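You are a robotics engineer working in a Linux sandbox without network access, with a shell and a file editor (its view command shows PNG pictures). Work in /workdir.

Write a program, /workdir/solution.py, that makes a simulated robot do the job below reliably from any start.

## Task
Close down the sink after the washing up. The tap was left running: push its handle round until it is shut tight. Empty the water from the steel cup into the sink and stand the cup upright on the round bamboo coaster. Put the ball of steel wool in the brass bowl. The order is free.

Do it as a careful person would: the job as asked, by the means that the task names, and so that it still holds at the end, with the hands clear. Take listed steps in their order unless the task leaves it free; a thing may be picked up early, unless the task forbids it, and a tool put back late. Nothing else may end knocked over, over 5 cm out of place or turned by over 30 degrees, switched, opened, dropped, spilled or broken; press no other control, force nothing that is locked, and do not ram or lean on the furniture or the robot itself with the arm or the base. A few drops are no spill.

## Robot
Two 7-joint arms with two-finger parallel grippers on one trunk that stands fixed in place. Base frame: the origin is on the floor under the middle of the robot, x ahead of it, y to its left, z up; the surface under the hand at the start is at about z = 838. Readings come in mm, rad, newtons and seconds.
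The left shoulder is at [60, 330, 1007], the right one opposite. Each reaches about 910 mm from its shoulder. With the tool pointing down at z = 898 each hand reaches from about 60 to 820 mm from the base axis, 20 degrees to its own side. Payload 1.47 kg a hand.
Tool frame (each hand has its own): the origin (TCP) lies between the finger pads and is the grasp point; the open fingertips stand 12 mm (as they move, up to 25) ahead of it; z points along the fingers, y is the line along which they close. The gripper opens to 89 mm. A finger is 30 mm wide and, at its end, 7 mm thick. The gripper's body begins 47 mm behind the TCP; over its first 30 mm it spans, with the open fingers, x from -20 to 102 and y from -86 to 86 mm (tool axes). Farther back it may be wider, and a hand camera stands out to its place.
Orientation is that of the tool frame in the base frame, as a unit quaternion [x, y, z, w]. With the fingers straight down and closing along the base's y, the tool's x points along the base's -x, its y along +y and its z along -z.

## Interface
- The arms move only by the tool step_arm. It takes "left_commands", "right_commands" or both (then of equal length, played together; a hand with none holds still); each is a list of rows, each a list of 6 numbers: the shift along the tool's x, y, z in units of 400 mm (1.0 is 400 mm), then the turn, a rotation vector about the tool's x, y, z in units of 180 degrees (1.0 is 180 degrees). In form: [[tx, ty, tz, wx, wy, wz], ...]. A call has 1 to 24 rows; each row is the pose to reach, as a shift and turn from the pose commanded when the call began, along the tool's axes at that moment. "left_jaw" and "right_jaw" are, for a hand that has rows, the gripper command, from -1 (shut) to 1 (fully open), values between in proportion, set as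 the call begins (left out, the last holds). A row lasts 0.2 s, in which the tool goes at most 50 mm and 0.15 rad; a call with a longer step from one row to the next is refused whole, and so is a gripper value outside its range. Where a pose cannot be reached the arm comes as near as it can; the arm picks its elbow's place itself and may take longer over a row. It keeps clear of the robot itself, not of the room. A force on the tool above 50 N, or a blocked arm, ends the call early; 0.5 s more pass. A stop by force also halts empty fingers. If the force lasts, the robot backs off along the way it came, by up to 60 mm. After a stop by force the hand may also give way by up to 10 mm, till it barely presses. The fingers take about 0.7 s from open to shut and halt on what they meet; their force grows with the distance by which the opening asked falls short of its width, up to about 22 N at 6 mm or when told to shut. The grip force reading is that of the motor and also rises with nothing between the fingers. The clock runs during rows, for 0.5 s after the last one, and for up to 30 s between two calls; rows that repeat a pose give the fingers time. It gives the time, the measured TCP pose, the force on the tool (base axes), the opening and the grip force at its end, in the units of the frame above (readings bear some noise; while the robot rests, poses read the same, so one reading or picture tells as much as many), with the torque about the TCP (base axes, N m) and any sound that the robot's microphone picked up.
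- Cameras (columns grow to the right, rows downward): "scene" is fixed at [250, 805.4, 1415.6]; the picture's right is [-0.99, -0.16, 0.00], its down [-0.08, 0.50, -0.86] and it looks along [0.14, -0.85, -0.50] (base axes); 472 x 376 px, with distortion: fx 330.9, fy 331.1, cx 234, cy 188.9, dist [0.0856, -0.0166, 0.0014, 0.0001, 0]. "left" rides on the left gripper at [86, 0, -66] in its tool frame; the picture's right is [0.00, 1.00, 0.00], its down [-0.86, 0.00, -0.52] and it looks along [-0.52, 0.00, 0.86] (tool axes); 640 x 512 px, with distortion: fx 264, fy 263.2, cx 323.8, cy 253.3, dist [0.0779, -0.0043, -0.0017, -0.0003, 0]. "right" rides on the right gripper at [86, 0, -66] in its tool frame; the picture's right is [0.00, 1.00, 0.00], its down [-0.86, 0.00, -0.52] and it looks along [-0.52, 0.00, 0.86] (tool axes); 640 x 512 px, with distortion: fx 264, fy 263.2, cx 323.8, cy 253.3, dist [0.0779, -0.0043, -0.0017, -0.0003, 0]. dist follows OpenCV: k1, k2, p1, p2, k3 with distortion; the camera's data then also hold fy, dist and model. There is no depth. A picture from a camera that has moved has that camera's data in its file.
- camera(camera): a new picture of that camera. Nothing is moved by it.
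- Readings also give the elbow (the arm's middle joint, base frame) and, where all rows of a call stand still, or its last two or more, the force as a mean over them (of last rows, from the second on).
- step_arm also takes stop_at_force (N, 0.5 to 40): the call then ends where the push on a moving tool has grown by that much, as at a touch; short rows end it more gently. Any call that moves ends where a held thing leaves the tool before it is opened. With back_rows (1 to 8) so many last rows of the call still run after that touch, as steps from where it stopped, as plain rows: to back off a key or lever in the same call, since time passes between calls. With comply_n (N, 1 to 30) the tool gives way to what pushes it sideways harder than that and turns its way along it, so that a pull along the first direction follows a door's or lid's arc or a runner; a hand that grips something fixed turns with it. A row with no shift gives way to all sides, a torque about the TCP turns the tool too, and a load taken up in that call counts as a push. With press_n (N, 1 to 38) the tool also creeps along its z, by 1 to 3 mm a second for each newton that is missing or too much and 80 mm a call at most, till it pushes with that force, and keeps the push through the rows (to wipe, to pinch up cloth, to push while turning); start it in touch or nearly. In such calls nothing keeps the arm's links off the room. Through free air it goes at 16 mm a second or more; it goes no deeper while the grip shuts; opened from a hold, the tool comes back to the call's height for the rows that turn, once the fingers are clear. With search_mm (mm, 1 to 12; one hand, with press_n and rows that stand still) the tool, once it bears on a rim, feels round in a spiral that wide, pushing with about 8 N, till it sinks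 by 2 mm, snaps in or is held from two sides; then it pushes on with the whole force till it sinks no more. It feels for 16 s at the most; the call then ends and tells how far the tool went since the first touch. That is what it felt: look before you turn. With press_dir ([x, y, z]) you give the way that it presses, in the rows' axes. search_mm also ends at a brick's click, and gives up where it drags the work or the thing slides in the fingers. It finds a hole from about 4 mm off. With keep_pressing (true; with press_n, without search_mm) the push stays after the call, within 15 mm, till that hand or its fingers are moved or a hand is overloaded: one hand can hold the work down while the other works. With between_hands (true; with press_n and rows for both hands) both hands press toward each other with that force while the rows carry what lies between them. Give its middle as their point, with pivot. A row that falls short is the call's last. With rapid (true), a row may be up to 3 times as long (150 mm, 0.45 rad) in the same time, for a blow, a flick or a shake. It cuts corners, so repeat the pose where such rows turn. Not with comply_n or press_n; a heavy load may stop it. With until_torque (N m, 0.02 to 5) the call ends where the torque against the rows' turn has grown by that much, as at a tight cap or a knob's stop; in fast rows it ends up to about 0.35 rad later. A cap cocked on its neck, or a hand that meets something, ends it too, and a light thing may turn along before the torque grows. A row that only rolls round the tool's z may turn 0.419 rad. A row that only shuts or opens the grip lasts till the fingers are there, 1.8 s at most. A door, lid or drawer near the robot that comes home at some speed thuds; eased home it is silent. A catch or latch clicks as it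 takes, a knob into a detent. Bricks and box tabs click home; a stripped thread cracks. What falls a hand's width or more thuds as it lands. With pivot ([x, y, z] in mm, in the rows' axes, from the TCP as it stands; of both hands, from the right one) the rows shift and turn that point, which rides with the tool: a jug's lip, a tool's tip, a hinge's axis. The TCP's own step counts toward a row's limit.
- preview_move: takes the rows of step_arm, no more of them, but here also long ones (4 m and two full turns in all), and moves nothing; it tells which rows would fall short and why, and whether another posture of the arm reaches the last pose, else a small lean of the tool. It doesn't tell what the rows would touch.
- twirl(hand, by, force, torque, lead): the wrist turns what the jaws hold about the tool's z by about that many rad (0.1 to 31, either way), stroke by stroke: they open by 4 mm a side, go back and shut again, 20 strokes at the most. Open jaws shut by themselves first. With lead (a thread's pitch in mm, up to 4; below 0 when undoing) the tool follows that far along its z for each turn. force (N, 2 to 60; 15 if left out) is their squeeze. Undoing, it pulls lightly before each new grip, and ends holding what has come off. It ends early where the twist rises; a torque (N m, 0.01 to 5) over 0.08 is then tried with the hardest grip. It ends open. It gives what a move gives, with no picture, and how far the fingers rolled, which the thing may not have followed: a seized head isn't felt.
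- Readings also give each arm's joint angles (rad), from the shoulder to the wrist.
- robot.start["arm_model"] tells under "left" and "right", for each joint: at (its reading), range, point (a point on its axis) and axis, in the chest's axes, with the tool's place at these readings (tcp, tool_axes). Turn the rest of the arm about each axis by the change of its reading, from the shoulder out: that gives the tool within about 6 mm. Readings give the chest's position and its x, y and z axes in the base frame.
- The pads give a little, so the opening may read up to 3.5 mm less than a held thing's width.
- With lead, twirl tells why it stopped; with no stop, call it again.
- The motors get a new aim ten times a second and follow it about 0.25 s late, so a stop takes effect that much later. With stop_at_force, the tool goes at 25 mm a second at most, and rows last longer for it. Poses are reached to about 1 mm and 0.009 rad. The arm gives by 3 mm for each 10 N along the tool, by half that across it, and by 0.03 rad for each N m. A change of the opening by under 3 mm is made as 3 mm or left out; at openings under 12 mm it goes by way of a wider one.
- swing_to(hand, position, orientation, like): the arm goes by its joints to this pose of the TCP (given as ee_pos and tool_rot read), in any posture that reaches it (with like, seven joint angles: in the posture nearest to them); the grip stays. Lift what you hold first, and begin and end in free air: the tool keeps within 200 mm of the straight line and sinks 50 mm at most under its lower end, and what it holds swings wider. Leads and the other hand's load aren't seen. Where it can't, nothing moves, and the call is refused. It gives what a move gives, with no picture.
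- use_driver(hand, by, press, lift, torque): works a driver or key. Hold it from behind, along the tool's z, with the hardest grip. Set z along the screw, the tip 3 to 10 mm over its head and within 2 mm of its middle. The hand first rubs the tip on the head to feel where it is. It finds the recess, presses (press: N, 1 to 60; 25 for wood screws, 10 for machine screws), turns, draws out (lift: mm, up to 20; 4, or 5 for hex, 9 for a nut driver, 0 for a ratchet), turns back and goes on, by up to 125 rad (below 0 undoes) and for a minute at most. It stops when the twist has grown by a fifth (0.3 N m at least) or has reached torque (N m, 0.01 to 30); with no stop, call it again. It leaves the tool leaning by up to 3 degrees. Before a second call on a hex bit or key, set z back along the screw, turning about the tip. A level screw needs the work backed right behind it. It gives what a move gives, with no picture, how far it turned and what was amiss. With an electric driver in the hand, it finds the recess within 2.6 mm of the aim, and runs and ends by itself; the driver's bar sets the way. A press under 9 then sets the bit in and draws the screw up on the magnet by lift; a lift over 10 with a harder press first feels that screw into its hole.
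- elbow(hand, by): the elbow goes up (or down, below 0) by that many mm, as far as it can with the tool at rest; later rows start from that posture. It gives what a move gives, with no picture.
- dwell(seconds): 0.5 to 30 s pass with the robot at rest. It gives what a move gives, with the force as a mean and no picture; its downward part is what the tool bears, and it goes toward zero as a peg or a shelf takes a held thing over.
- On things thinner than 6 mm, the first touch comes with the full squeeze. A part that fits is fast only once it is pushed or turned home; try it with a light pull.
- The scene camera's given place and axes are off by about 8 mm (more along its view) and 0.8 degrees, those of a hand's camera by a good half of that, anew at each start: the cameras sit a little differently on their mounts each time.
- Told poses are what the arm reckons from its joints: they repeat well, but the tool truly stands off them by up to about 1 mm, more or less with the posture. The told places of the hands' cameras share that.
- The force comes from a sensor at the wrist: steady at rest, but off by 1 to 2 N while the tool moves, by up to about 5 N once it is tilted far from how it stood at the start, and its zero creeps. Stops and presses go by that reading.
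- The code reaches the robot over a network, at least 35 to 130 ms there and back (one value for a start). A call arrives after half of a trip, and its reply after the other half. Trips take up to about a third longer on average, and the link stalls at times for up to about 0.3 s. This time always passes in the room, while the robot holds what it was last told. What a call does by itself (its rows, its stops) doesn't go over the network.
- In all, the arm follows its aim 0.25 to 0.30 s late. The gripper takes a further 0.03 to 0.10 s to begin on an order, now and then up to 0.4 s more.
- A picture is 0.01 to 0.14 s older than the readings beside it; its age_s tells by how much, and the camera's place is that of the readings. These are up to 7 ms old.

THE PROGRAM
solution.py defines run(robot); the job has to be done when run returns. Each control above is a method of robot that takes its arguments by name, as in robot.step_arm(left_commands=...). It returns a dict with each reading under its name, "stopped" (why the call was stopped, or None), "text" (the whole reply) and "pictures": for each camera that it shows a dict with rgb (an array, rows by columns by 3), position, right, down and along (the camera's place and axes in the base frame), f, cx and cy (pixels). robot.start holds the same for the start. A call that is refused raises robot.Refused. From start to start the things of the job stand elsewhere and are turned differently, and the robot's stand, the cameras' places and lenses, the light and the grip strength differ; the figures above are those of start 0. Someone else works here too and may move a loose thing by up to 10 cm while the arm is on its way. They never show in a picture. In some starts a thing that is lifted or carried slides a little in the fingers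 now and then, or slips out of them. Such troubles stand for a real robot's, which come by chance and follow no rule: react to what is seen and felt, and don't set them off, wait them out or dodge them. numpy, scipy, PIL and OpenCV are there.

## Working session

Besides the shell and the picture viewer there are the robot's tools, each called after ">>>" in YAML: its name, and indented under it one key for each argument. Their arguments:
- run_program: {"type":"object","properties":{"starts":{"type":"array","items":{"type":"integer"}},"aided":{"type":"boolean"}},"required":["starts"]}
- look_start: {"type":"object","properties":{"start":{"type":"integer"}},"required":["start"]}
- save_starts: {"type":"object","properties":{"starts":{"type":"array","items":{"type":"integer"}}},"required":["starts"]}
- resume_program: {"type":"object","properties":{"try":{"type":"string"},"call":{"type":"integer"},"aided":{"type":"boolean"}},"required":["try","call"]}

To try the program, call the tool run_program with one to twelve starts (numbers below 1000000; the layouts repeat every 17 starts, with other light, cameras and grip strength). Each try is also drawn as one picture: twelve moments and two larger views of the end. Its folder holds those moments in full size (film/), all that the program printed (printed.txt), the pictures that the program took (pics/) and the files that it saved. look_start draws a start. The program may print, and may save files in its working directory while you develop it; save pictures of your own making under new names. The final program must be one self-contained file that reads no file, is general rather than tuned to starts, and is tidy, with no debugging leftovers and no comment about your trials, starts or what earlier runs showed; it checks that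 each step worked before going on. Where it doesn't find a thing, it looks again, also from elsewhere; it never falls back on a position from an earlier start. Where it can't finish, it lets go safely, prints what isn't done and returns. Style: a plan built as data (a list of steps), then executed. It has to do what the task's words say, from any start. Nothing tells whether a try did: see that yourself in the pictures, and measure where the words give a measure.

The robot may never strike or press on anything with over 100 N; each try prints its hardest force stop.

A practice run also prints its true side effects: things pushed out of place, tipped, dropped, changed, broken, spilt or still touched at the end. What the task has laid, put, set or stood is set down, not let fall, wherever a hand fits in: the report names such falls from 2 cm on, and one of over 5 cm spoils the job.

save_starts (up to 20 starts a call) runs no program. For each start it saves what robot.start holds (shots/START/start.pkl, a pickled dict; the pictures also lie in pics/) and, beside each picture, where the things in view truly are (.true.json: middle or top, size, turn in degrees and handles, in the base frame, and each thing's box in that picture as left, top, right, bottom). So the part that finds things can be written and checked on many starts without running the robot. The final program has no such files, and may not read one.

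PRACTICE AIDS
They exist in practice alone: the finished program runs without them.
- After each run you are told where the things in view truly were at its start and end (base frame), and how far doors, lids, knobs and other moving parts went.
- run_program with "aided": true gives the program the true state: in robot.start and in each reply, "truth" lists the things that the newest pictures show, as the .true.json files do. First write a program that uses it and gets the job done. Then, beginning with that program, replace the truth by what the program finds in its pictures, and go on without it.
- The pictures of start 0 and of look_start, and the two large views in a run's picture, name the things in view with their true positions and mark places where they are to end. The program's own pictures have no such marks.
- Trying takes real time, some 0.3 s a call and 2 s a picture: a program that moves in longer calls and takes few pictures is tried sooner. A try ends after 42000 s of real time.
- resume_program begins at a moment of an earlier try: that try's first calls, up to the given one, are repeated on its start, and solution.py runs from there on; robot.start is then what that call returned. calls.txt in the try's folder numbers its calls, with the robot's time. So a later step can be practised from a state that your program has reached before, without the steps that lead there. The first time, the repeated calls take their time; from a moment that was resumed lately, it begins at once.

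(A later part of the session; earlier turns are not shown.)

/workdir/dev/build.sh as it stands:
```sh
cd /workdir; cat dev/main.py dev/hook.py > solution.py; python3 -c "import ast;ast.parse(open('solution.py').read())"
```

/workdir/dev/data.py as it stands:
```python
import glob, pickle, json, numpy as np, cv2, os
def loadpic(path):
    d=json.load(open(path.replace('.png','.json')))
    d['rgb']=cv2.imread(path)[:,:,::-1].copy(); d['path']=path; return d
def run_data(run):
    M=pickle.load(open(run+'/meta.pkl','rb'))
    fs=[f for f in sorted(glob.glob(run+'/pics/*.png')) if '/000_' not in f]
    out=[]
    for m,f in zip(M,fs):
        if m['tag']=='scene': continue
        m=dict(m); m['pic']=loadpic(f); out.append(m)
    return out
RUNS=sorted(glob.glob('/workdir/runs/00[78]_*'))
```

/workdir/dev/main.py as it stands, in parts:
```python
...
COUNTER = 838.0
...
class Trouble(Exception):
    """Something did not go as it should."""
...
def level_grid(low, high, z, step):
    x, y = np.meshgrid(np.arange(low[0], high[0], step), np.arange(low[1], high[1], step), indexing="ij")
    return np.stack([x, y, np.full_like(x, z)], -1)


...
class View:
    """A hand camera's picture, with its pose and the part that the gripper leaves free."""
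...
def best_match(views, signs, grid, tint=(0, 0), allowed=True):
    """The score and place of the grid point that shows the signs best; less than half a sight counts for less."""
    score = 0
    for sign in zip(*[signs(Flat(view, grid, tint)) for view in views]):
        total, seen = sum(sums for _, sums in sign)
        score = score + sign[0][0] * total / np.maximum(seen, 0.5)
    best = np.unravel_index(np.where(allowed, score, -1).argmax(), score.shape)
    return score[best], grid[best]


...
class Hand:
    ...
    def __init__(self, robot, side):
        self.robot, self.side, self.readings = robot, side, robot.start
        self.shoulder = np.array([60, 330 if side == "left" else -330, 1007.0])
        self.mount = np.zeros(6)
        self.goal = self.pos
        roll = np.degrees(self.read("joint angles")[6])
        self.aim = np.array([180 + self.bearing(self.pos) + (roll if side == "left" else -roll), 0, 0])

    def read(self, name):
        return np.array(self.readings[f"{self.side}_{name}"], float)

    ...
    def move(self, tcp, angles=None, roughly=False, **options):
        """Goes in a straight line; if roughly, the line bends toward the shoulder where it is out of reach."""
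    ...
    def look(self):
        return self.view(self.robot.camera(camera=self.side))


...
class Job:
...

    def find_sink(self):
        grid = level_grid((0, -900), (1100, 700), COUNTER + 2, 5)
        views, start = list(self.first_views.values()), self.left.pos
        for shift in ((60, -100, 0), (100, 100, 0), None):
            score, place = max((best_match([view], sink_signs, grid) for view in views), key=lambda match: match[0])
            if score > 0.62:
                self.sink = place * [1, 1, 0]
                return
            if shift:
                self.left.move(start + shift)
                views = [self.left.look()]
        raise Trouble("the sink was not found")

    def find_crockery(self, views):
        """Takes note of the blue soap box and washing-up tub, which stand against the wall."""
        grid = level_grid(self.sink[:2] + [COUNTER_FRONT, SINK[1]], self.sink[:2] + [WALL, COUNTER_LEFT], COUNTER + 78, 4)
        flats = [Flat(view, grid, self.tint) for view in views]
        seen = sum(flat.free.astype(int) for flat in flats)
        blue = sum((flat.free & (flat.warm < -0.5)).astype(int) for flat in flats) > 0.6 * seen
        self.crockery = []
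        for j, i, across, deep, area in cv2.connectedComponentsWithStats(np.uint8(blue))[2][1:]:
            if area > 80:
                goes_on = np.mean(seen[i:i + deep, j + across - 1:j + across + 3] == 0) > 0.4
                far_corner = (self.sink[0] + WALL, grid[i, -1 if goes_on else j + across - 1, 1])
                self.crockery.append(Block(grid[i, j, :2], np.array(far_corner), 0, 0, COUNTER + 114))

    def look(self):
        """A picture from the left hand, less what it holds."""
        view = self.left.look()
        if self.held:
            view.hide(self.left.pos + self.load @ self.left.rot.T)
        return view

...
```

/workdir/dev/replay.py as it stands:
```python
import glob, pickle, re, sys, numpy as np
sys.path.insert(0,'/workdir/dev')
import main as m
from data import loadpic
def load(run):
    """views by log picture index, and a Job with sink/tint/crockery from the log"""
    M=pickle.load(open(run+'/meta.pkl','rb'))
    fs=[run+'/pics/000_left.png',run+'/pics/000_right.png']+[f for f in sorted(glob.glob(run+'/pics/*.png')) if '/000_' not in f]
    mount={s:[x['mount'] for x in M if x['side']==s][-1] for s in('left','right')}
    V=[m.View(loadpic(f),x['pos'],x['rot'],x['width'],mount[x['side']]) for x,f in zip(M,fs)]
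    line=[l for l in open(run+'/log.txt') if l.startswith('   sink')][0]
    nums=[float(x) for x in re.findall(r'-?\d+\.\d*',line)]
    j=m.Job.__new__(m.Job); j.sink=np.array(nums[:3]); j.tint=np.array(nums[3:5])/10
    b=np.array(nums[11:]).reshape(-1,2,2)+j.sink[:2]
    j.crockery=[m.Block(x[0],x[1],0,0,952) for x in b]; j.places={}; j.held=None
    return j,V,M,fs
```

View /workdir/runs/018_start42/film.png

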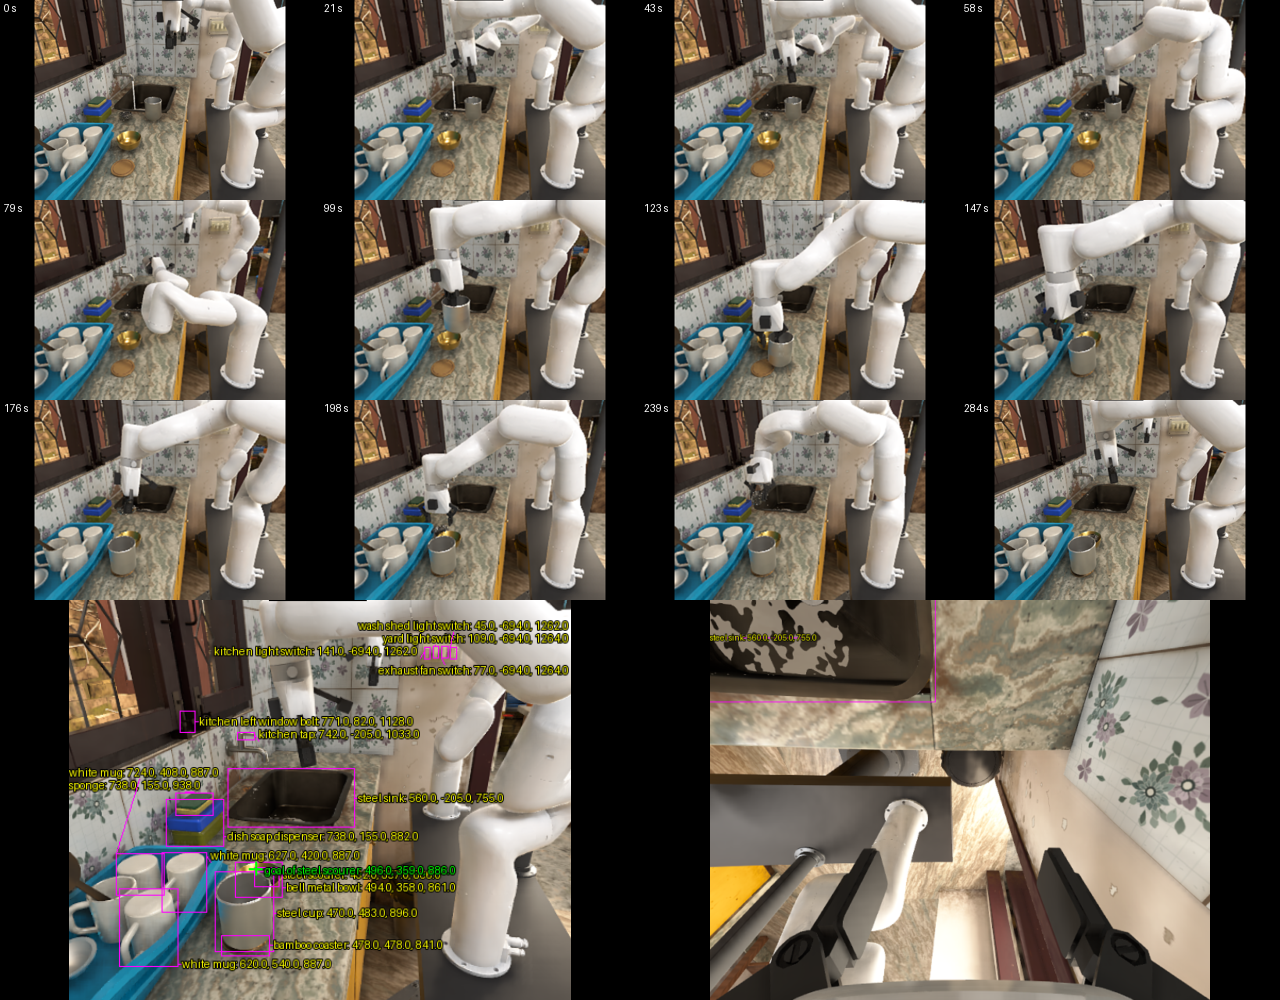

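```bash
cd /workdir && awk '/jaw 30/{f=1} f' runs/018_start42/log.txt | cut -c1-125 | grep -v "NO$\|picture" | sed 's/ F \[[^]]*\]//' | tr -s ' ' | head -118 | paste - - | cut -c1-190
```

```text
108.9 l 4 [454.4 410.6 930.5] [44.2 -0.2 -0.2] w 30.0 jaw 30 	110.8 l 6 [454. 410.7 990.8] [44.1 0.3 0.1] w 30.0 
112.0 l 3 [ 453.9 410.3 1030.3] [44.2 0.3 0.1] w 88.5 jaw 89.0 	 match steel cup 1 0.68 [418.5 430.5 946.4] 
 angles steel cup [100.7 0. 0. ] room 28	115.1 l 10 [ 458.2 438.4 1029.8] [100.6 0.2 -0.1] w 88.5 
 match steel cup 1 0.74 [420. 429. 951.] 	 match bamboo coaster 1 0.70 [477. 477. 844.] 
 match brass bowl 1 0.96 [495. 357. 884.] 	 angles steel cup [100.4 0. 0. ] room 30
117.1 l 3 [ 459.6 436.7 1029.7] [100.7 0.1 0.1] w 88.5 	119.8 l 7 [460.2 436.4 982.3] [100.6 -0. 0.2] w 35.1 jaw 36 6 
 match steel cup 1 0.58 [418.5 430.5 946.6] 	123.4 l 13 [459.8 436.2 929.6] [100.6 -0. 0.2] w 35.5 4 
125.2 l 4 [459.8 436.2 929.3] [100.6 -0. 0.2] w 7.4 jaw 0 	127.4 l 8 [ 460. 436.9 1011.2] [101.1 -0.1 -0.1] w 7.4 
 rim [ 1.8 41.7 -16. ] 0.3	 angles bamboo coaster [164.4 0. 0. ] room 26
131.3 l 14 [419.5 536.3 999.2] [164.4 -0.1 -0.2] w 7.4 	 match bamboo coaster 1 1.01 [477. 477. 844.] 
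 angles bamboo coaster [164.4 0. 0. ] room 26	 rim [ 1.8 41.7 -16. ] 0.27
133.9 l 6 [ 486.5 516.9 1058.5] [164.3 0.2 0.3] w 7.4 	138.5 l 12 [486.1 518.2 963.4] [164.3 -0. -0.1] w 7.4 6 
142.0 l 18 [486.9 517.5 931.1] [164.7 -0. -0.1] w 7.4 2 stopped in row 14 (left hand): the force 	143.8 l 4 [486.9 517.5 931.1] [164.7 -0. -0.1] w 30.0 jaw 30 
145.6 l 6 [486.7 517.5 991.4] [164.7 -0.1 0. ] w 30.0 	146.8 l 3 [ 487.2 517.9 1029.6] [164.7 0.4 -0.3] w 88.5 jaw 89.0 
 match steel cup 1 0.70 [469.5 483. 951. ] 	 angles steel wool [24.9 10. 0. ] room 31
152.3 l 21 [ 602.5 128.1 1001.3] [24.9 10.1 0.2] w 88.5 	 match steel wool 1 0.83 [600. 129. 862.] 
 angles steel wool [24.6 10. 0. ] room 36	154.4 l 3 [ 598. 128.4 1000.9] [25. 10.2 -0.2] w 88.5 
158.2 l 10 [598.1 128.2 925.8] [24.6 10. 0.3] w 88.5 jaw 89.0 6 	 match steel wool 1 0.77 [604.5 130.5 862. ] 
161.6 l 13 [597.1 127.9 875.6] [25. 10.1 -0.4] w 88.5 4 	163.4 l 4 [597.6 127.8 876.6] [25. 10.2 -0.2] w 57.7 jaw 56 
165.0 l 5 [598.1 127.6 886. ] [25.1 10. 0.1] w 58.1 	166.6 l 4 [597.8 128.3 885.4] [24.9 10. 0.1] w 45.2 jaw 0 
169.1 l 9 [598. 127.9 980.7] [25. 10. 0.1] w 45.2 	 angles brass bowl [28.6 10. 0. ] room 10
170.7 l 4 [ 598. 127.6 1030.1] [24.9 9.9 0.1] w 45.2 	173.7 l 12 [ 527.8 375.3 1030.8] [28.2 10.2 -0. ] w 45.2 
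 match steel cup 1 0.74 [469.5 481.5 951. ] 	 match brass bowl 1 0.92 [495. 355.5 884. ] 
 angles brass bowl [28.4 10. 0. ] room 10	175.9 l 4 [ 492.8 353.9 1030.3] [28.7 9.8 -0.3] w 45.2 
177.4 l 4 [553.8 303.3 991.3] [28.7 9.9 0.2] w 45.2 	179.2 l 4 [553.6 303.4 991.1] [28.7 9.9 0.2] w 80.0 jaw 80 ['heard: thud']
181.2 l 4 [553.6 303.4 991.1] [28.7 9.9 0.2] w 0.0 jaw 0 	182.8 l 4 [553.6 303.4 991.1] [28.7 9.9 0.2] w 25.0 jaw 25.0 
184.2 l 4 [ 552.3 304.3 1029.6] [28.2 10.1 -0.2] w 25.0 	186.3 l 4 [ 552.3 304.3 1029.7] [28.2 10.1 -0.2] w 88.5 jaw 89.0 
 match brass bowl 1 0.88 [496.5 357. 884. ] 	 angles brass bowl [28.4 10. 0. ] room 10
188.2 l 4 [ 527. 372.6 1009.7] [28.7 10. 0.3] w 88.5 	 match steel cup 1 0.81 [469.5 480. 951. ] 
 match brass bowl 1 0.91 [496.5 357. 884. ] 	 match steel wool 1 0.64 [561. 300. 862.] 
 angles brass bowl [28.5 10. 0. ] room 8	 match brass bowl 1 0.91 [496.5 357. 884. ] 
 angles steel wool [91.6 0. 0. ] room -5	192.2 l 11 [ 561.2 300. 1009.5] [91.5 0.1 0.1] w 88.5 
 match brass bowl 1 0.70 [495. 355.5 884. ] 	 match steel wool 1 0.71 [553.5 309. 862. ] 
 angles steel wool [92.6 0. 0. ] room -15	194.2 l 3 [ 553.2 309.2 1010.3] [91.5 0.1 0.1] w 88.5 
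198.3 l 11 [553.4 309. 926. ] [91.5 0.1 0.1] w 88.5 jaw 89.0 6 	 match steel wool 1 0.61 [553.5 310.5 862. ] 
201.1 l 13 [553.9 309. 895.6] [91.6 0.1 -0.1] w 88.9 4 stopped in row 10 (left hand): the force 	202.5 l 4 [553.9 308.8 895.7] [91.6 0.1 -0.1] w 88.9 jaw 89.0 
204.9 l 9 [ 553.4 309.3 1029.7] [91.7 -0.1 -0.4] w 88.9 	206.3 l 4 [ 553.5 309.2 1029.4] [91.7 -0.1 -0.4] w 88.9 jaw 89.0 
 match brass bowl 1 0.75 [495. 355.5 884. ] 	 angles brass bowl [338.4 10. 0. ] room 13
211.2 l 19 [ 541.4 325.5 1019.8] [214.9 4.7 -0.1] w 88.5 	215.7 l 19 [ 529.5 342.4 1009.7] [338.7 10.1 0.2] w 88.5 
 match brass bowl 1 0.94 [496.5 357. 884. ] 	 match steel wool 1 0.64 [562.5 295.5 862. ] 
 angles brass bowl [338.5 10. 0. ] room 12	 match brass bowl 1 0.93 [495. 357. 884.] 
 angles steel wool [271.1 -30. 0. ] room -2	220.1 l 13 [ 562.4 287.9 1010.1] [270.7 -29.9 -0.3] w 88.9 
 match brass bowl 1 0.88 [496.5 355.5 884. ] 	 match steel wool 1 0.73 [552. 298.5 862. ] 
 angles steel wool [271.3 -20. 0. ] room -9	222.2 l 3 [ 552.3 291. 1010.1] [271.1 -29.8 0.3] w 88.5 
226.4 l 11 [552.3 292.2 924.4] [271.3 -30.4 -0.1] w 88.9 jaw 89.0 6 	 match steel wool 1 0.71 [550.5 295.5 862. ] 
229.7 l 13 [552. 292. 874.] [271.4 -30.1 -0.1] w 88.5 4 	231.6 l 4 [551.9 291.6 875.4] [270.9 -30. -0.1] w 57.3 jaw 56 
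233.2 l 5 [552.1 291.6 884.2] [271.3 -30. -0. ] w 56.9 	234.8 l 4 [552.2 291.6 884.1] [271.3 -30. -0. ] w 40.2 jaw 0 
237.2 l 9 [552.1 291.3 980.6] [271.4 -29.9 -0.1] w 39.4 	 angles brass bowl [338.3 10. 0. ] room 11
239.1 l 5 [ 552.5 291. 1040.4] [270.9 -30. -0.1] w 39.4 	242.9 l 16 [ 531. 343. 1039.3] [338.2 9.8 0.3] w 39.4 
 match brass bowl 1 0.96 [496.5 357. 884. ] 	 angles brass bowl [338.5 10. 0. ] room 12
245.2 l 4 [ 494.1 357.4 1039.4] [338.6 10. -0.3] w 39.4 	249.9 l 12 [494.2 357.8 939.6] [338.5 10.1 0.1] w 39.4 6 
 match brass bowl 1 0.87 [496.5 358.5 884. ] 	253.3 l 13 [494.4 357.9 908.4] [338.5 10.2 0.2] w 39.4 1.5 
256.1 l 13 [494.1 358.3 886.4] [337.9 9.9 -0.3] w 39.4 1.5 stopped in row 11 (left hand): the force 	257.5 l 4 [493.7 358.2 897.6] [337.9 9.9 -0.4] w 39.4 
259.7 l 4 [493.7 358.2 897.6] [337.9 9.9 -0.4] w 58.9 jaw 58 	261.1 l 4 [494.3 357.9 912. ] [337.9 9.9 -0.4] w 58.9 
262.8 l 4 [494.4 358. 912. ] [338. 9.6 -0.1] w 74.5 jaw 75 	264.6 l 6 [494.3 358.5 971.8] [337.9 9.9 -0.4] w 74.5 
266.1 l 4 [ 493.6 358.6 1030.9] [338. 10.3 -0. ] w 88.5 jaw 89.0 	 match brass bowl 1 0.80 [493.5 358.5 884. ] 
 match steel wool 1 0.75 [495. 355.5 872. ] 	271.4 l 22 [ 471.7 336.3 1074.6] [195.2 -3.7 -0. ] w 88.5 
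276.4 l 22 [ 448.5 313.9 1120.5] [ 52.7 -17.9 -0.1] w 88.5 	279.5 l 12 [ 449.9 123.5 1109. ] [121.9 -14.9 0.1] w 88.5 
283.6 l 17 [ 417.9 234. 1109.5] [17.2 -8. 0.3] w 88.5 	 match steel cup 3 0.73 [469.5 481.5 951. ] 
```

```bash
cd /workdir && python3 - <<'EOF'
p='dev/main.py'; s=open(p).read()
def between(a,b,new):
    global s
    i=s.index(a); k=s.index(b,i) if b else len(s); s=s[:i]+new+s[k:]
def rep(a,b):
    global s
    assert s.count(a)==1,(a,s.count(a)); s=s.replace(a,b)
rep('''    best = np.unravel_index(np.where(allowed, score, -1).argmax(), score.shape)
''','''    score = np.where(allowed, score, -1)
    best = np.unravel_index(score.argmax(), score.shape)
''')
between("    def find_sink(self):","    def find_crockery",'''    def find_sink(self):
        def views():
            yield from self.first_views.values()
            for shift in ((60, -100, 0), (100, 100, 0), (60, -250, -50)):
                self.left.move(self.left.home + shift)
                yield self.left.look()

        grid = level_grid((0, -900), (1100, 700), COUNTER + 2, 5)
        for view in views():
            score, place = best_match([view], sink_signs, grid)
            if score > 0.62:
                self.sink = place * [1, 1, 0]
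                return
        raise Trouble("the sink was not found")

''')
rep("        self.goal = self.pos\n        roll","        self.home = self.goal = self.pos\n        roll")
open(p,'w').write(s)
EOF
awk 'length>120{print FILENAME":"NR": "$0}' dev/main.py; cat dev/common.py | head -20; cd dev; cat > t22.py <<'EOF'
from replay import *
import json
grid = m.level_grid((0, -900), (1100, 700), m.COUNTER + 2, 5)
for run in sorted(glob.glob('/workdir/runs/01[03]_*'))+sorted(glob.glob('/workdir/runs/009_*')):
    j,V,M,fs=load(run); o=[]
    for k in (0,1):
        x=M[k]; v=m.View(loadpic(fs[k]),x['pos'],x['rot'],x['width'],np.zeros(6))
        s,p=m.best_match([v],m.sink_signs,grid); o.append('%.2f %s'%(s,(p-j.sink)[:2]))
    print(run[-7:],j.sink[:2],o,M[0]['pos'])
EOF
python3 t22.py
```

```text
dev/main.py:190:             sightings.append([(view, (pairs[:, k] - view.eye) @ view.axes) for k, view in enumerate((views[i], views[j]))])
dev/main.py:266:         parts.append((centre + radius * (np.cos(angle) * Y + np.sin(angle) * up), np.cos(angle) * up - np.sin(angle) * Y))
dev/main.py:275:         body = np.mean([view.edge_fit(tops[:, None] + points, ways) for view, (points, ways) in zip(views, outlines)], 0)
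dev/main.py:280:     handle = np.mean([view.edge_fit(top + np.swapaxes(turns @ edges.T, 1, 2), turns[:, None, :, 0]) for view in views], 0)
dev/main.py:498:         grid = level_grid(self.sink[:2] + [COUNTER_FRONT, SINK[1]], self.sink[:2] + [WALL, COUNTER_LEFT], COUNTER + 78, 4)
dev/main.py:596:             least = min(least, np.where((aside > 0) & (above > 0), np.hypot(aside, above), np.maximum(aside, above)).min())
dev/main.py:841:         """Raises it a little in a light grip first, since the fingers reach ahead as they shut and would ram it down."""
import pickle, json, numpy as np
from scipy.spatial.transform import Rotation as Rot
def load(i):
    s=pickle.load(open(f'/workdir/shots/{i}/start.pkl','rb'))
    T={}
    for c in ['scene','left','right']:
        for t in json.load(open(f'/workdir/shots/{i}/pics/000_{c}.true.json'))['things']: T[t['name']]=t
    return s,T
start31 [ 562. -155.] ['0.84 [-2.  0.]', '0.82 [-7. -5.]'] [ 351.2  172.8 1238.6]
start32 [ 561. -226.] ['0.79 [-1. 16.]', '0.80 [ 4. 16.]'] [ 293.7  128.5 1277.4]
start33 [ 559. -205.] ['0.81 [  6. -10.]', '0.80 [  1. -15.]'] [ 357.6  159.  1242.1]
start34 [ 509. -206.] ['0.77 [-4. -4.]', '0.73 [1. 1.]'] [ 369.3  129.1 1233.9]
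start41 [ 662. -304.] ['0.82 [-2. -6.]', '0.87 [-2. -6.]'] [ 377.1  105.4 1182.7]
start45 [ 562. -205.] ['0.75 [-12.   0.]', '0.80 [-2.  0.]'] [ 338.1  197.5 1201.5]
start35 [ 511. -205.] ['0.82 [ -6. -10.]', '0.81 [-6.  5.]'] [ 293.4  128.9 1270.5]
start36 [ 511. -256.] ['0.69 [-6.  6.]', '0.79 [ 4. -4.]'] [ 370.9  126.1 1243.6]
start37 [ 611. -255.] ['0.81 [-6.  0.]', '0.78 [-11.   0.]'] [ 358.2  158.  1204.3]
start38 [ 561. -205.] ['0.77 [-6.  5.]', '0.81 [4. 0.]'] [ 300.7  110.8 1285.6]
start39 [ 560. -208.] ['0.79 [0. 3.]', '0.82 [ 0. -2.]'] [ 368.9  130.3 1212.9]
start40 [ 560. -204.] ['0.81 [-10.  -6.]', '0.79 [ 0. -6.]'] [ 366.2  139.  1211.2]
start42 [ 559. -204.] ['0.74 [ -4. -11.]', '0.82 [ 6. -6.]'] [ 351.6  172.4 1230.6]
start45 [ 560. -205.] ['0.75 [-10.   0.]', '0.80 [0. 0.]'] [ 338.1  197.5 1201.5]
start28 [ 561. -205.] ['0.79 [-1.  5.]', '0.82 [ 4. 10.]'] [ 366.3  137.6 1234.9]
start30 [ 512. -255.] ['0.73 [-7.  0.]', '0.80 [-2.  0.]'] [ 378.9  102.  1176.1]
```

```bash
cd /workdir && wc -l dev/main.py && sed -n 1,330p dev/main.py
```

```text
947 dev/main.py
"""Close down the sink: shut the tap, empty the cup and stand it on the coaster, put the steel wool in the bowl.

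The right hand works the tap, the left hand the loose things. Everything is found with the hands' cameras.
Lengths are in mm, angles in degrees, forces in newtons.
"""
from collections import namedtuple
from itertools import cycle, islice

import cv2
import numpy as np
from scipy.optimize import least_squares
from scipy.spatial.transform import Rotation

X, Y, Z = np.eye(3)
COUNTER = 838.0
OPEN = 89.0

# The sink unit, measured from the middle of the basin.
SINK = np.array([176.0, 246.0])
COUNTER_FRONT, WALL, COUNTER_RIGHT, COUNTER_LEFT = -265.0, 238.0, -490.0, 860.0
TAP = np.array([190.0, 0.0, 1040.0])
POURING_SPOT = np.array([-50.0, 90.0])


class Trouble(Exception):
    """Something did not go as it should."""


# ---------------------------------------------------------------- pictures

def blur(image, sigma):
    return cv2.GaussianBlur(image, (0, 0), sigma)


def ramp(value, low, high):
    return np.clip((value - low) / (high - low), 0, 1)


def softened(directions, noise):
    """Complex numbers brought to about length one, or less where they are as weak as noise."""
    return directions / (abs(directions) + noise)


def slopes(image):
    dx, dy = np.gradient(image)
    return softened(dx + 1j * dy, 0.02)


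def level_grid(low, high, z, step):
    x, y = np.meshgrid(np.arange(low[0], high[0], step), np.arange(low[1], high[1], step), indexing="ij")
    return np.stack([x, y, np.full_like(x, z)], -1)


def circle(centre, radius):
    angle = np.linspace(0, 2 * np.pi, 16, endpoint=False)[:, None]
    return centre + radius * (np.cos(angle) * X + np.sin(angle) * Y)


def apart(a, b):
    """The level distance between points."""
    return np.linalg.norm(np.asarray(a)[..., :2] - np.asarray(b)[..., :2], axis=-1)


class View:
    """A hand camera's picture, with its pose and the part that the gripper leaves free."""

    def __init__(self, picture, tcp, tool, opening, mount):
        self.rgb = np.asarray(picture["rgb"], np.float32)
        self.focal = np.array([picture["f"], picture.get("fy", picture["f"])])
        self.centre = np.array([picture["cx"], picture["cy"]])
        self.dist = picture.get("dist", [0] * 5)
        self.told_eye = np.array(picture["position"], float)
        self.told_axes = np.array([picture[axis] for axis in ("right", "down", "along")], float).T
        self.eye, self.axes = self.pose(mount)
        self.free = np.ones(self.rgb.shape[:2], np.uint8)
        self.free[-45:] = 0
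        half, tip = opening / 2, min(24, 24 - (opening - 55) / 3)
        finger = (18, [(half - 3, tip + 3), (half + 10, tip + 3), (half - 3, -60), (half + 40, -50)])
        knuckle = (22, [(half + 3, tip - 48), (half + 40, tip - 48), (0, -66), (95, -50)])
        for width, profile in (finger, knuckle):
            for side in (-1, 1):
                self.hide(tcp + np.array([(x, side * y, z) for x in (-width, width) for y, z in profile]) @ tool.T)

    def pose(self, mount):
        """The camera's place and axes if it sits off by mount (a shift and a rotation vector in its own axes)."""
        turn = Rotation.from_rotvec(np.radians(mount[3:])).as_matrix()
        return self.told_eye + self.told_axes @ mount[:3], self.told_axes @ turn

    def pixels(self, points):
        local = (points - self.eye) @ self.axes
        x, y = (np.clip(local[..., i] / np.maximum(local[..., 2], 1), -2.5, 2.5) for i in (0, 1))
        k1, k2, p1, p2, k3 = self.dist
        r2 = np.minimum(x * x + y * y, 3)
        gain = 1 + r2 * (k1 + r2 * (k2 + r2 * k3))
        u = x * gain + 2 * p1 * x * y + p2 * (r2 + 2 * x * x)
        v = y * gain + 2 * p2 * x * y + p1 * (r2 + 2 * y * y)
        return np.stack([u, v], -1) * self.focal + self.centre

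    def hide(self, points):
        """Leaves out what lies behind the convex body with these corners."""
        cv2.fillConvexPoly(self.free, cv2.convexHull(self.pixels(points).astype(np.int32)), 0)

    def edge_fit(self, points, directions):
        """How well the picture's edges run along the directions at the points: a mean from -1 to 1 for each row."""
        dv, du = np.gradient(blur(np.log(self.rgb.mean(-1) + 8), 1))
        edges = softened((du + 1j * dv) ** 2, 0.001) * self.free
        uv = self.pixels(points)
        way = (self.pixels(points + directions) - uv) @ [1, 1j]
        u, v = np.moveaxis(np.clip(np.round(uv).astype(int), 0, np.array(edges.shape[::-1]) - 1), -1, 0)
        return -(edges[v, u] * np.exp(-2j * np.angle(way))).real.mean(-1)


class Flat:
    """A view laid out on a level grid, as brightness and as tints relative to a given one."""

    def __init__(self, view, grid, tint=(0, 0)):
        uv = view.pixels(grid).astype(np.float32)
        rgb = cv2.remap(view.rgb, uv, None, cv2.INTER_LINEAR, borderMode=cv2.BORDER_REPLICATE)
        red, green, blue = np.moveaxis(np.log(rgb + 8), -1, 0)
        self.step = grid[1, 0, 0] - grid[0, 0, 0]
        rays = grid - view.eye
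        steep = np.hypot(rays[..., 0], rays[..., 1]) < -2.2 * rays[..., 2]
        self.free = (cv2.remap(view.free, uv, None, cv2.INTER_NEAREST) > 0) & steep
        self.light = (red + green + blue) / 3
        self.warm = blur(red - blue, 1) - np.float32(tint[0])
        self.green = blur(green - (red + blue) / 2, 1) - np.float32(tint[1])

    def band(self, value, inner, outer, order=0, core=(0, 0)):
        """For each centre, the sum of value over the visible part of a ring round it, and the share that is visible.

        With a core the ring runs round a rectangle of these half sizes. With an order the values are directions
        at that multiple of their angle, and count as far as they agree with the ring's outward normal.
        """
        reach, half = int((outer + max(core)) / self.step) + 1, self.step / 2
        x, y = np.mgrid[-reach:reach + 1, -reach:reach + 1] * self.step
        outward = x - np.clip(x, -core[0], core[0]) + 1j * (y - np.clip(y, -core[1], core[1]))
        ring = ramp(abs(outward), inner - half, inner + half) * ramp(abs(outward), outer + half, outer - half)
        ring /= ring.sum()
        turned = ring * np.exp(1j * order * np.angle(outward))

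        def summed(image, kernel):
            return cv2.filter2D(np.float32(image * self.free), -1, np.float32(kernel), borderType=cv2.BORDER_CONSTANT)

        total = summed(value.real, turned.real) + (summed(value.imag, turned.imag) if order else 0)
        return np.array([total, summed(1, ring)])

    def lines(self):
        """Thin dark lines, at twice the angle of their normal; bright lines have the other sign."""
        light = blur(self.light, 0.8)
        xx, xy, yy = (cv2.Sobel(light, -1, n, 2 - n, scale=0.25) for n in range(3))
        return softened(xx - yy + 2j * xy, 0.02)

    def gold(self):
        return ramp(self.warm, 0.3, 0.6) * ramp(self.green, 0.05, 0.13) * ramp(self.warm / 2 - self.green, 0.02, 0.08)

    def grain(self):
        """The fine pattern, freed of shading."""
        grain = blur(self.light, 1) - blur(self.light, 6)
        return grain / (np.sqrt(blur(grain ** 2, 10)) + 0.01)


def vertex(three):
    """Where, from the middle one of three evenly spaced values, their parabola peaks."""
    return 0.5 * (three[0] - three[2]) / min(three[0] - 2 * three[1] + three[2], -1e-9)


def matching_spots(first, second, grid, usable):
    """Pairs of grid points at which two flats show the same patch of grain."""
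    a, b = first.grain(), second.grain()
    shared = cv2.erode(np.uint8(first.free & second.free & usable), np.ones((21, 21), np.uint8))
    shared[:27] = shared[-27:] = shared[:, :27] = shared[:, -27:] = 0
    spots = cv2.goodFeaturesToTrack(a, 200, 0.05, 10, mask=shared, blockSize=9)
    pairs = []
    for j, i in [] if spots is None else spots[:, 0].astype(int):
        fit = cv2.matchTemplate(b[i - 26:i + 27, j - 26:j + 27], a[i - 12:i + 13, j - 12:j + 13], cv2.TM_CCOEFF_NORMED)
        r, c = np.unravel_index(fit.argmax(), fit.shape)
        if fit[r, c] > 0.75 and 0 < r < 28 and 0 < c < 28:
            shift = np.array([r - 14 + vertex(fit[r - 1:r + 2, c]), c - 14 + vertex(fit[r, c - 1:c + 2]), 0])
            pairs.append((grid[i, j], grid[i, j] + first.step * shift))
    return np.reshape(pairs, (-1, 2, 3))


def calibrate(views, grid, usable):
    """Finds how the camera sits on its mount, so that the counter's grain agrees in all views, and corrects them."""
    flats = [Flat(view, grid) for view in views]
    sightings = []
    for i in range(len(views)):
        for j in range(i):
            pairs = matching_spots(flats[i], flats[j], grid, usable)
            sightings.append([(view, (pairs[:, k] - view.eye) @ view.axes) for k, view in enumerate((views[i], views[j]))])

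    def on_counter(view, rays, mount):
        eye, axes = view.pose(mount)
        rays = rays @ axes.T
        return eye[:2] + rays[:, :2] * (COUNTER - eye[2]) / rays[:, 2:]

    def misfit(mount):
        gaps = [(on_counter(*a, mount) - on_counter(*b, mount)).ravel() for a, b in sightings]
        return np.concatenate(gaps + [mount / [3, 3, 4, 0.3, 0.3, 0.3]])

    found = np.zeros(6)
    for scale in (3, 0.7):
        found = least_squares(misfit, found, loss="cauchy", f_scale=scale).x
    for view in views:
        view.eye, view.axes = view.pose(found)
    return found


# ---------------------------------------------------------------- what the things look like

def sink_signs(flat):
    """A dark rectangle with round corners."""
    usual = np.percentile(flat.light[flat.free], 70) if flat.free.any() else 0
    dark, core = ramp(flat.light, usual - 0.3, usual - 0.9), SINK - 50
    return [(0.6, flat.band(slopes(blur(flat.light, 1)), 49, 51, 1, core)),
            (0.4, flat.band(dark, 5, 45, 0, core)), (-0.4, flat.band(dark, 55, 75, 0, core))]


def cup_signs(flat):
    """A thin bright rim round a grey inside."""
    return [(1.0, flat.band(-flat.lines(), 42.5, 44, 2)), (-0.5, flat.band(ramp(flat.warm, 0.1, 0.4), 0, 38))]


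def coaster_signs(flat):
    """A tan disc with a dark groove."""
    tan = ramp(flat.warm, 0.1, 0.35)
    return [(0.8, flat.band(flat.lines(), 33.5, 35, 2)),
            (0.4, flat.band(tan - 2 * flat.gold(), 0, 39)), (-0.4, flat.band(tan, 44, 52))]


def bowl_signs(flat):
    """A round golden edge, whatever lies within it."""
    gold = flat.gold()
    return [(0.5, flat.band(-slopes(flat.warm), 47.5, 49.5, 1)),
            (0.5, flat.band(gold, 40, 47)), (-0.5, flat.band(gold, 50, 57))]


def wool_signs(flat):
    """A patch of fine grey wires."""
    rough = blur(abs(blur(flat.light, 0.6) - blur(flat.light, 2)), 1.5)
    wires = ramp(rough, 0.03, 0.07) * ramp(flat.warm, 0.1, 0)
    return [(1.0, flat.band(wires, 8, 32)), (-0.7, flat.band(wires, 39, 48))]


def best_match(views, signs, grid, tint=(0, 0), allowed=True):
    """The score and place of the grid point that shows the signs best; less than half a sight counts for less."""
    score = 0
    for sign in zip(*[signs(Flat(view, grid, tint)) for view in views]):
        total, seen = sum(sums for _, sums in sign)
        score = score + sign[0][0] * total / np.maximum(seen, 0.5)
    score = np.where(allowed, score, -1)
    best = np.unravel_index(score.argmax(), score.shape)
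    return score[best], grid[best]


def tap_outline(eye):
    """Points and directions on the outlines of the tap's stem, spout, cap and flange, from the top of the stem."""
    parts = []
    for start, axis, radius in (((0, 0, -50), Z, 12), ((-60, 0, -55), X, 9.5)):
        middle = start + np.linspace(0, 35, 10)[:, None] * axis
        side = np.cross(axis, middle - eye)
        side *= radius / np.linalg.norm(side, axis=-1, keepdims=True)
        parts += [(middle + sign * side, np.tile(axis, (10, 1))) for sign in (-1, 1)]
    angle = np.linspace(-0.3, 3.4, 16)[:, None]
    for centre, up, radius in (((0, 0, 0), X, 12.5), ((42, 0, -55), Z, 26)):
        parts.append((centre + radius * (np.cos(angle) * Y + np.sin(angle) * up), np.cos(angle) * up - np.sin(angle) * Y))
    return [np.vstack(column) for column in zip(*parts)]


def find_tap(views, top):
    """The top of the tap's stem, sought near a guess, and the handle's angle from shut; None if either is not seen."""
    for reach, step in ((27, 3), (3, 0.5)):
        tops = top + np.mgrid[(slice(-reach, reach + step, step),) * 3].reshape(3, -1).T
        outlines = [tap_outline(view.eye - top) for view in views]
        body = np.mean([view.edge_fit(tops[:, None] + points, ways) for view, (points, ways) in zip(views, outlines)], 0)
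        top = tops[body.argmax()]
    angles = np.arange(-10, 100.0)
    turns = Rotation.from_rotvec(np.radians(angles)[:, None] * Z).as_matrix()
    edges = np.array([(-r, y, z) for r in range(16, 46, 2) for y in (-4.5, 4.5) for z in (0.5, -9)])
    handle = np.mean([view.edge_fit(top + np.swapaxes(turns @ edges.T, 1, 2), turns[:, None, :, 0]) for view in views], 0)
    return (top, angles[handle.argmax()]) if min(body.max(), handle.max()) > 0.42 else None


# A thing is sought at its levels (heights of what its signs describe) and needs the score `sure` there.
Thing = namedtuple("Thing", "name signs levels sure radius top")
CUP = Thing("steel cup", cup_signs, (COUNTER + 107, COUNTER + 113), 0.53, 44, COUNTER + 111)
COASTER = Thing("bamboo coaster", coaster_signs, (COUNTER + 6,), 0.6, 41, COUNTER + 6)
BOWL = Thing("brass bowl", bowl_signs, (COUNTER + 46,), 0.6, 49, COUNTER + 46)
WOOL = Thing("steel wool", wool_signs, (COUNTER + 24,), 0.58, 35, COUNTER + 35)
THINGS = (CUP, COASTER, BOWL, WOOL)
CUP_HEIGHT = 105.0


def cup_body(rim, axis):
    """Corners of a convex body round the cup, from the middle of its rim and the way to its foot."""
    return np.vstack([circle(rim, 46), circle(rim + CUP_HEIGHT * axis, 37)])


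# ---------------------------------------------------------------- the arms

FINGERS_DOWN = np.diag([-1.0, 1.0, -1.0])


def attitude(angles):
    """The tool's axes for a yaw (0: camera toward the robot), a lean about its y and a tilt about its x."""
    yaw, lean, tilt = angles
    return Rotation.from_euler("ZYX", [yaw, -lean, -tilt], degrees=True).as_matrix() @ FINGERS_DOWN


def gripper_points(opening):
    """Points on the outside of the fingers, the camera and the wrist, in the tool's frame."""
    fingers = [(x, side * (opening / 2 + y), z) for x in (-15, 15) for side in (-1, 1)
               for y, z in ((7, 22), (17, 0), (27, -24), (41, -47))]
    camera = [(x, y, z) for x, z in ((-20, -47), (40, -47), (70, -47), (102, -47), (115, -70)) for y in (-42, 0, 42)]
    return np.vstack([fingers, camera] + [circle(z * Z, radius) for z, radius in ((-80, 55), (-160, 60), (-247, 70))])


class Hand:
    """One arm: its newest readings, its moves and its camera."""

    def __init__(self, robot, side):
        self.robot, self.side, self.readings = robot, side, robot.start
        self.shoulder = np.array([60, 330 if side == "left" else -330, 1007.0])
        self.mount = np.zeros(6)
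        self.home = self.goal = self.pos
        roll = np.degrees(self.read("joint angles")[6])
        self.aim = np.array([180 + self.bearing(self.pos) + (roll if side == "left" else -roll), 0, 0])

    def read(self, name):
        return np.array(self.readings[f"{self.side}_{name}"], float)
```

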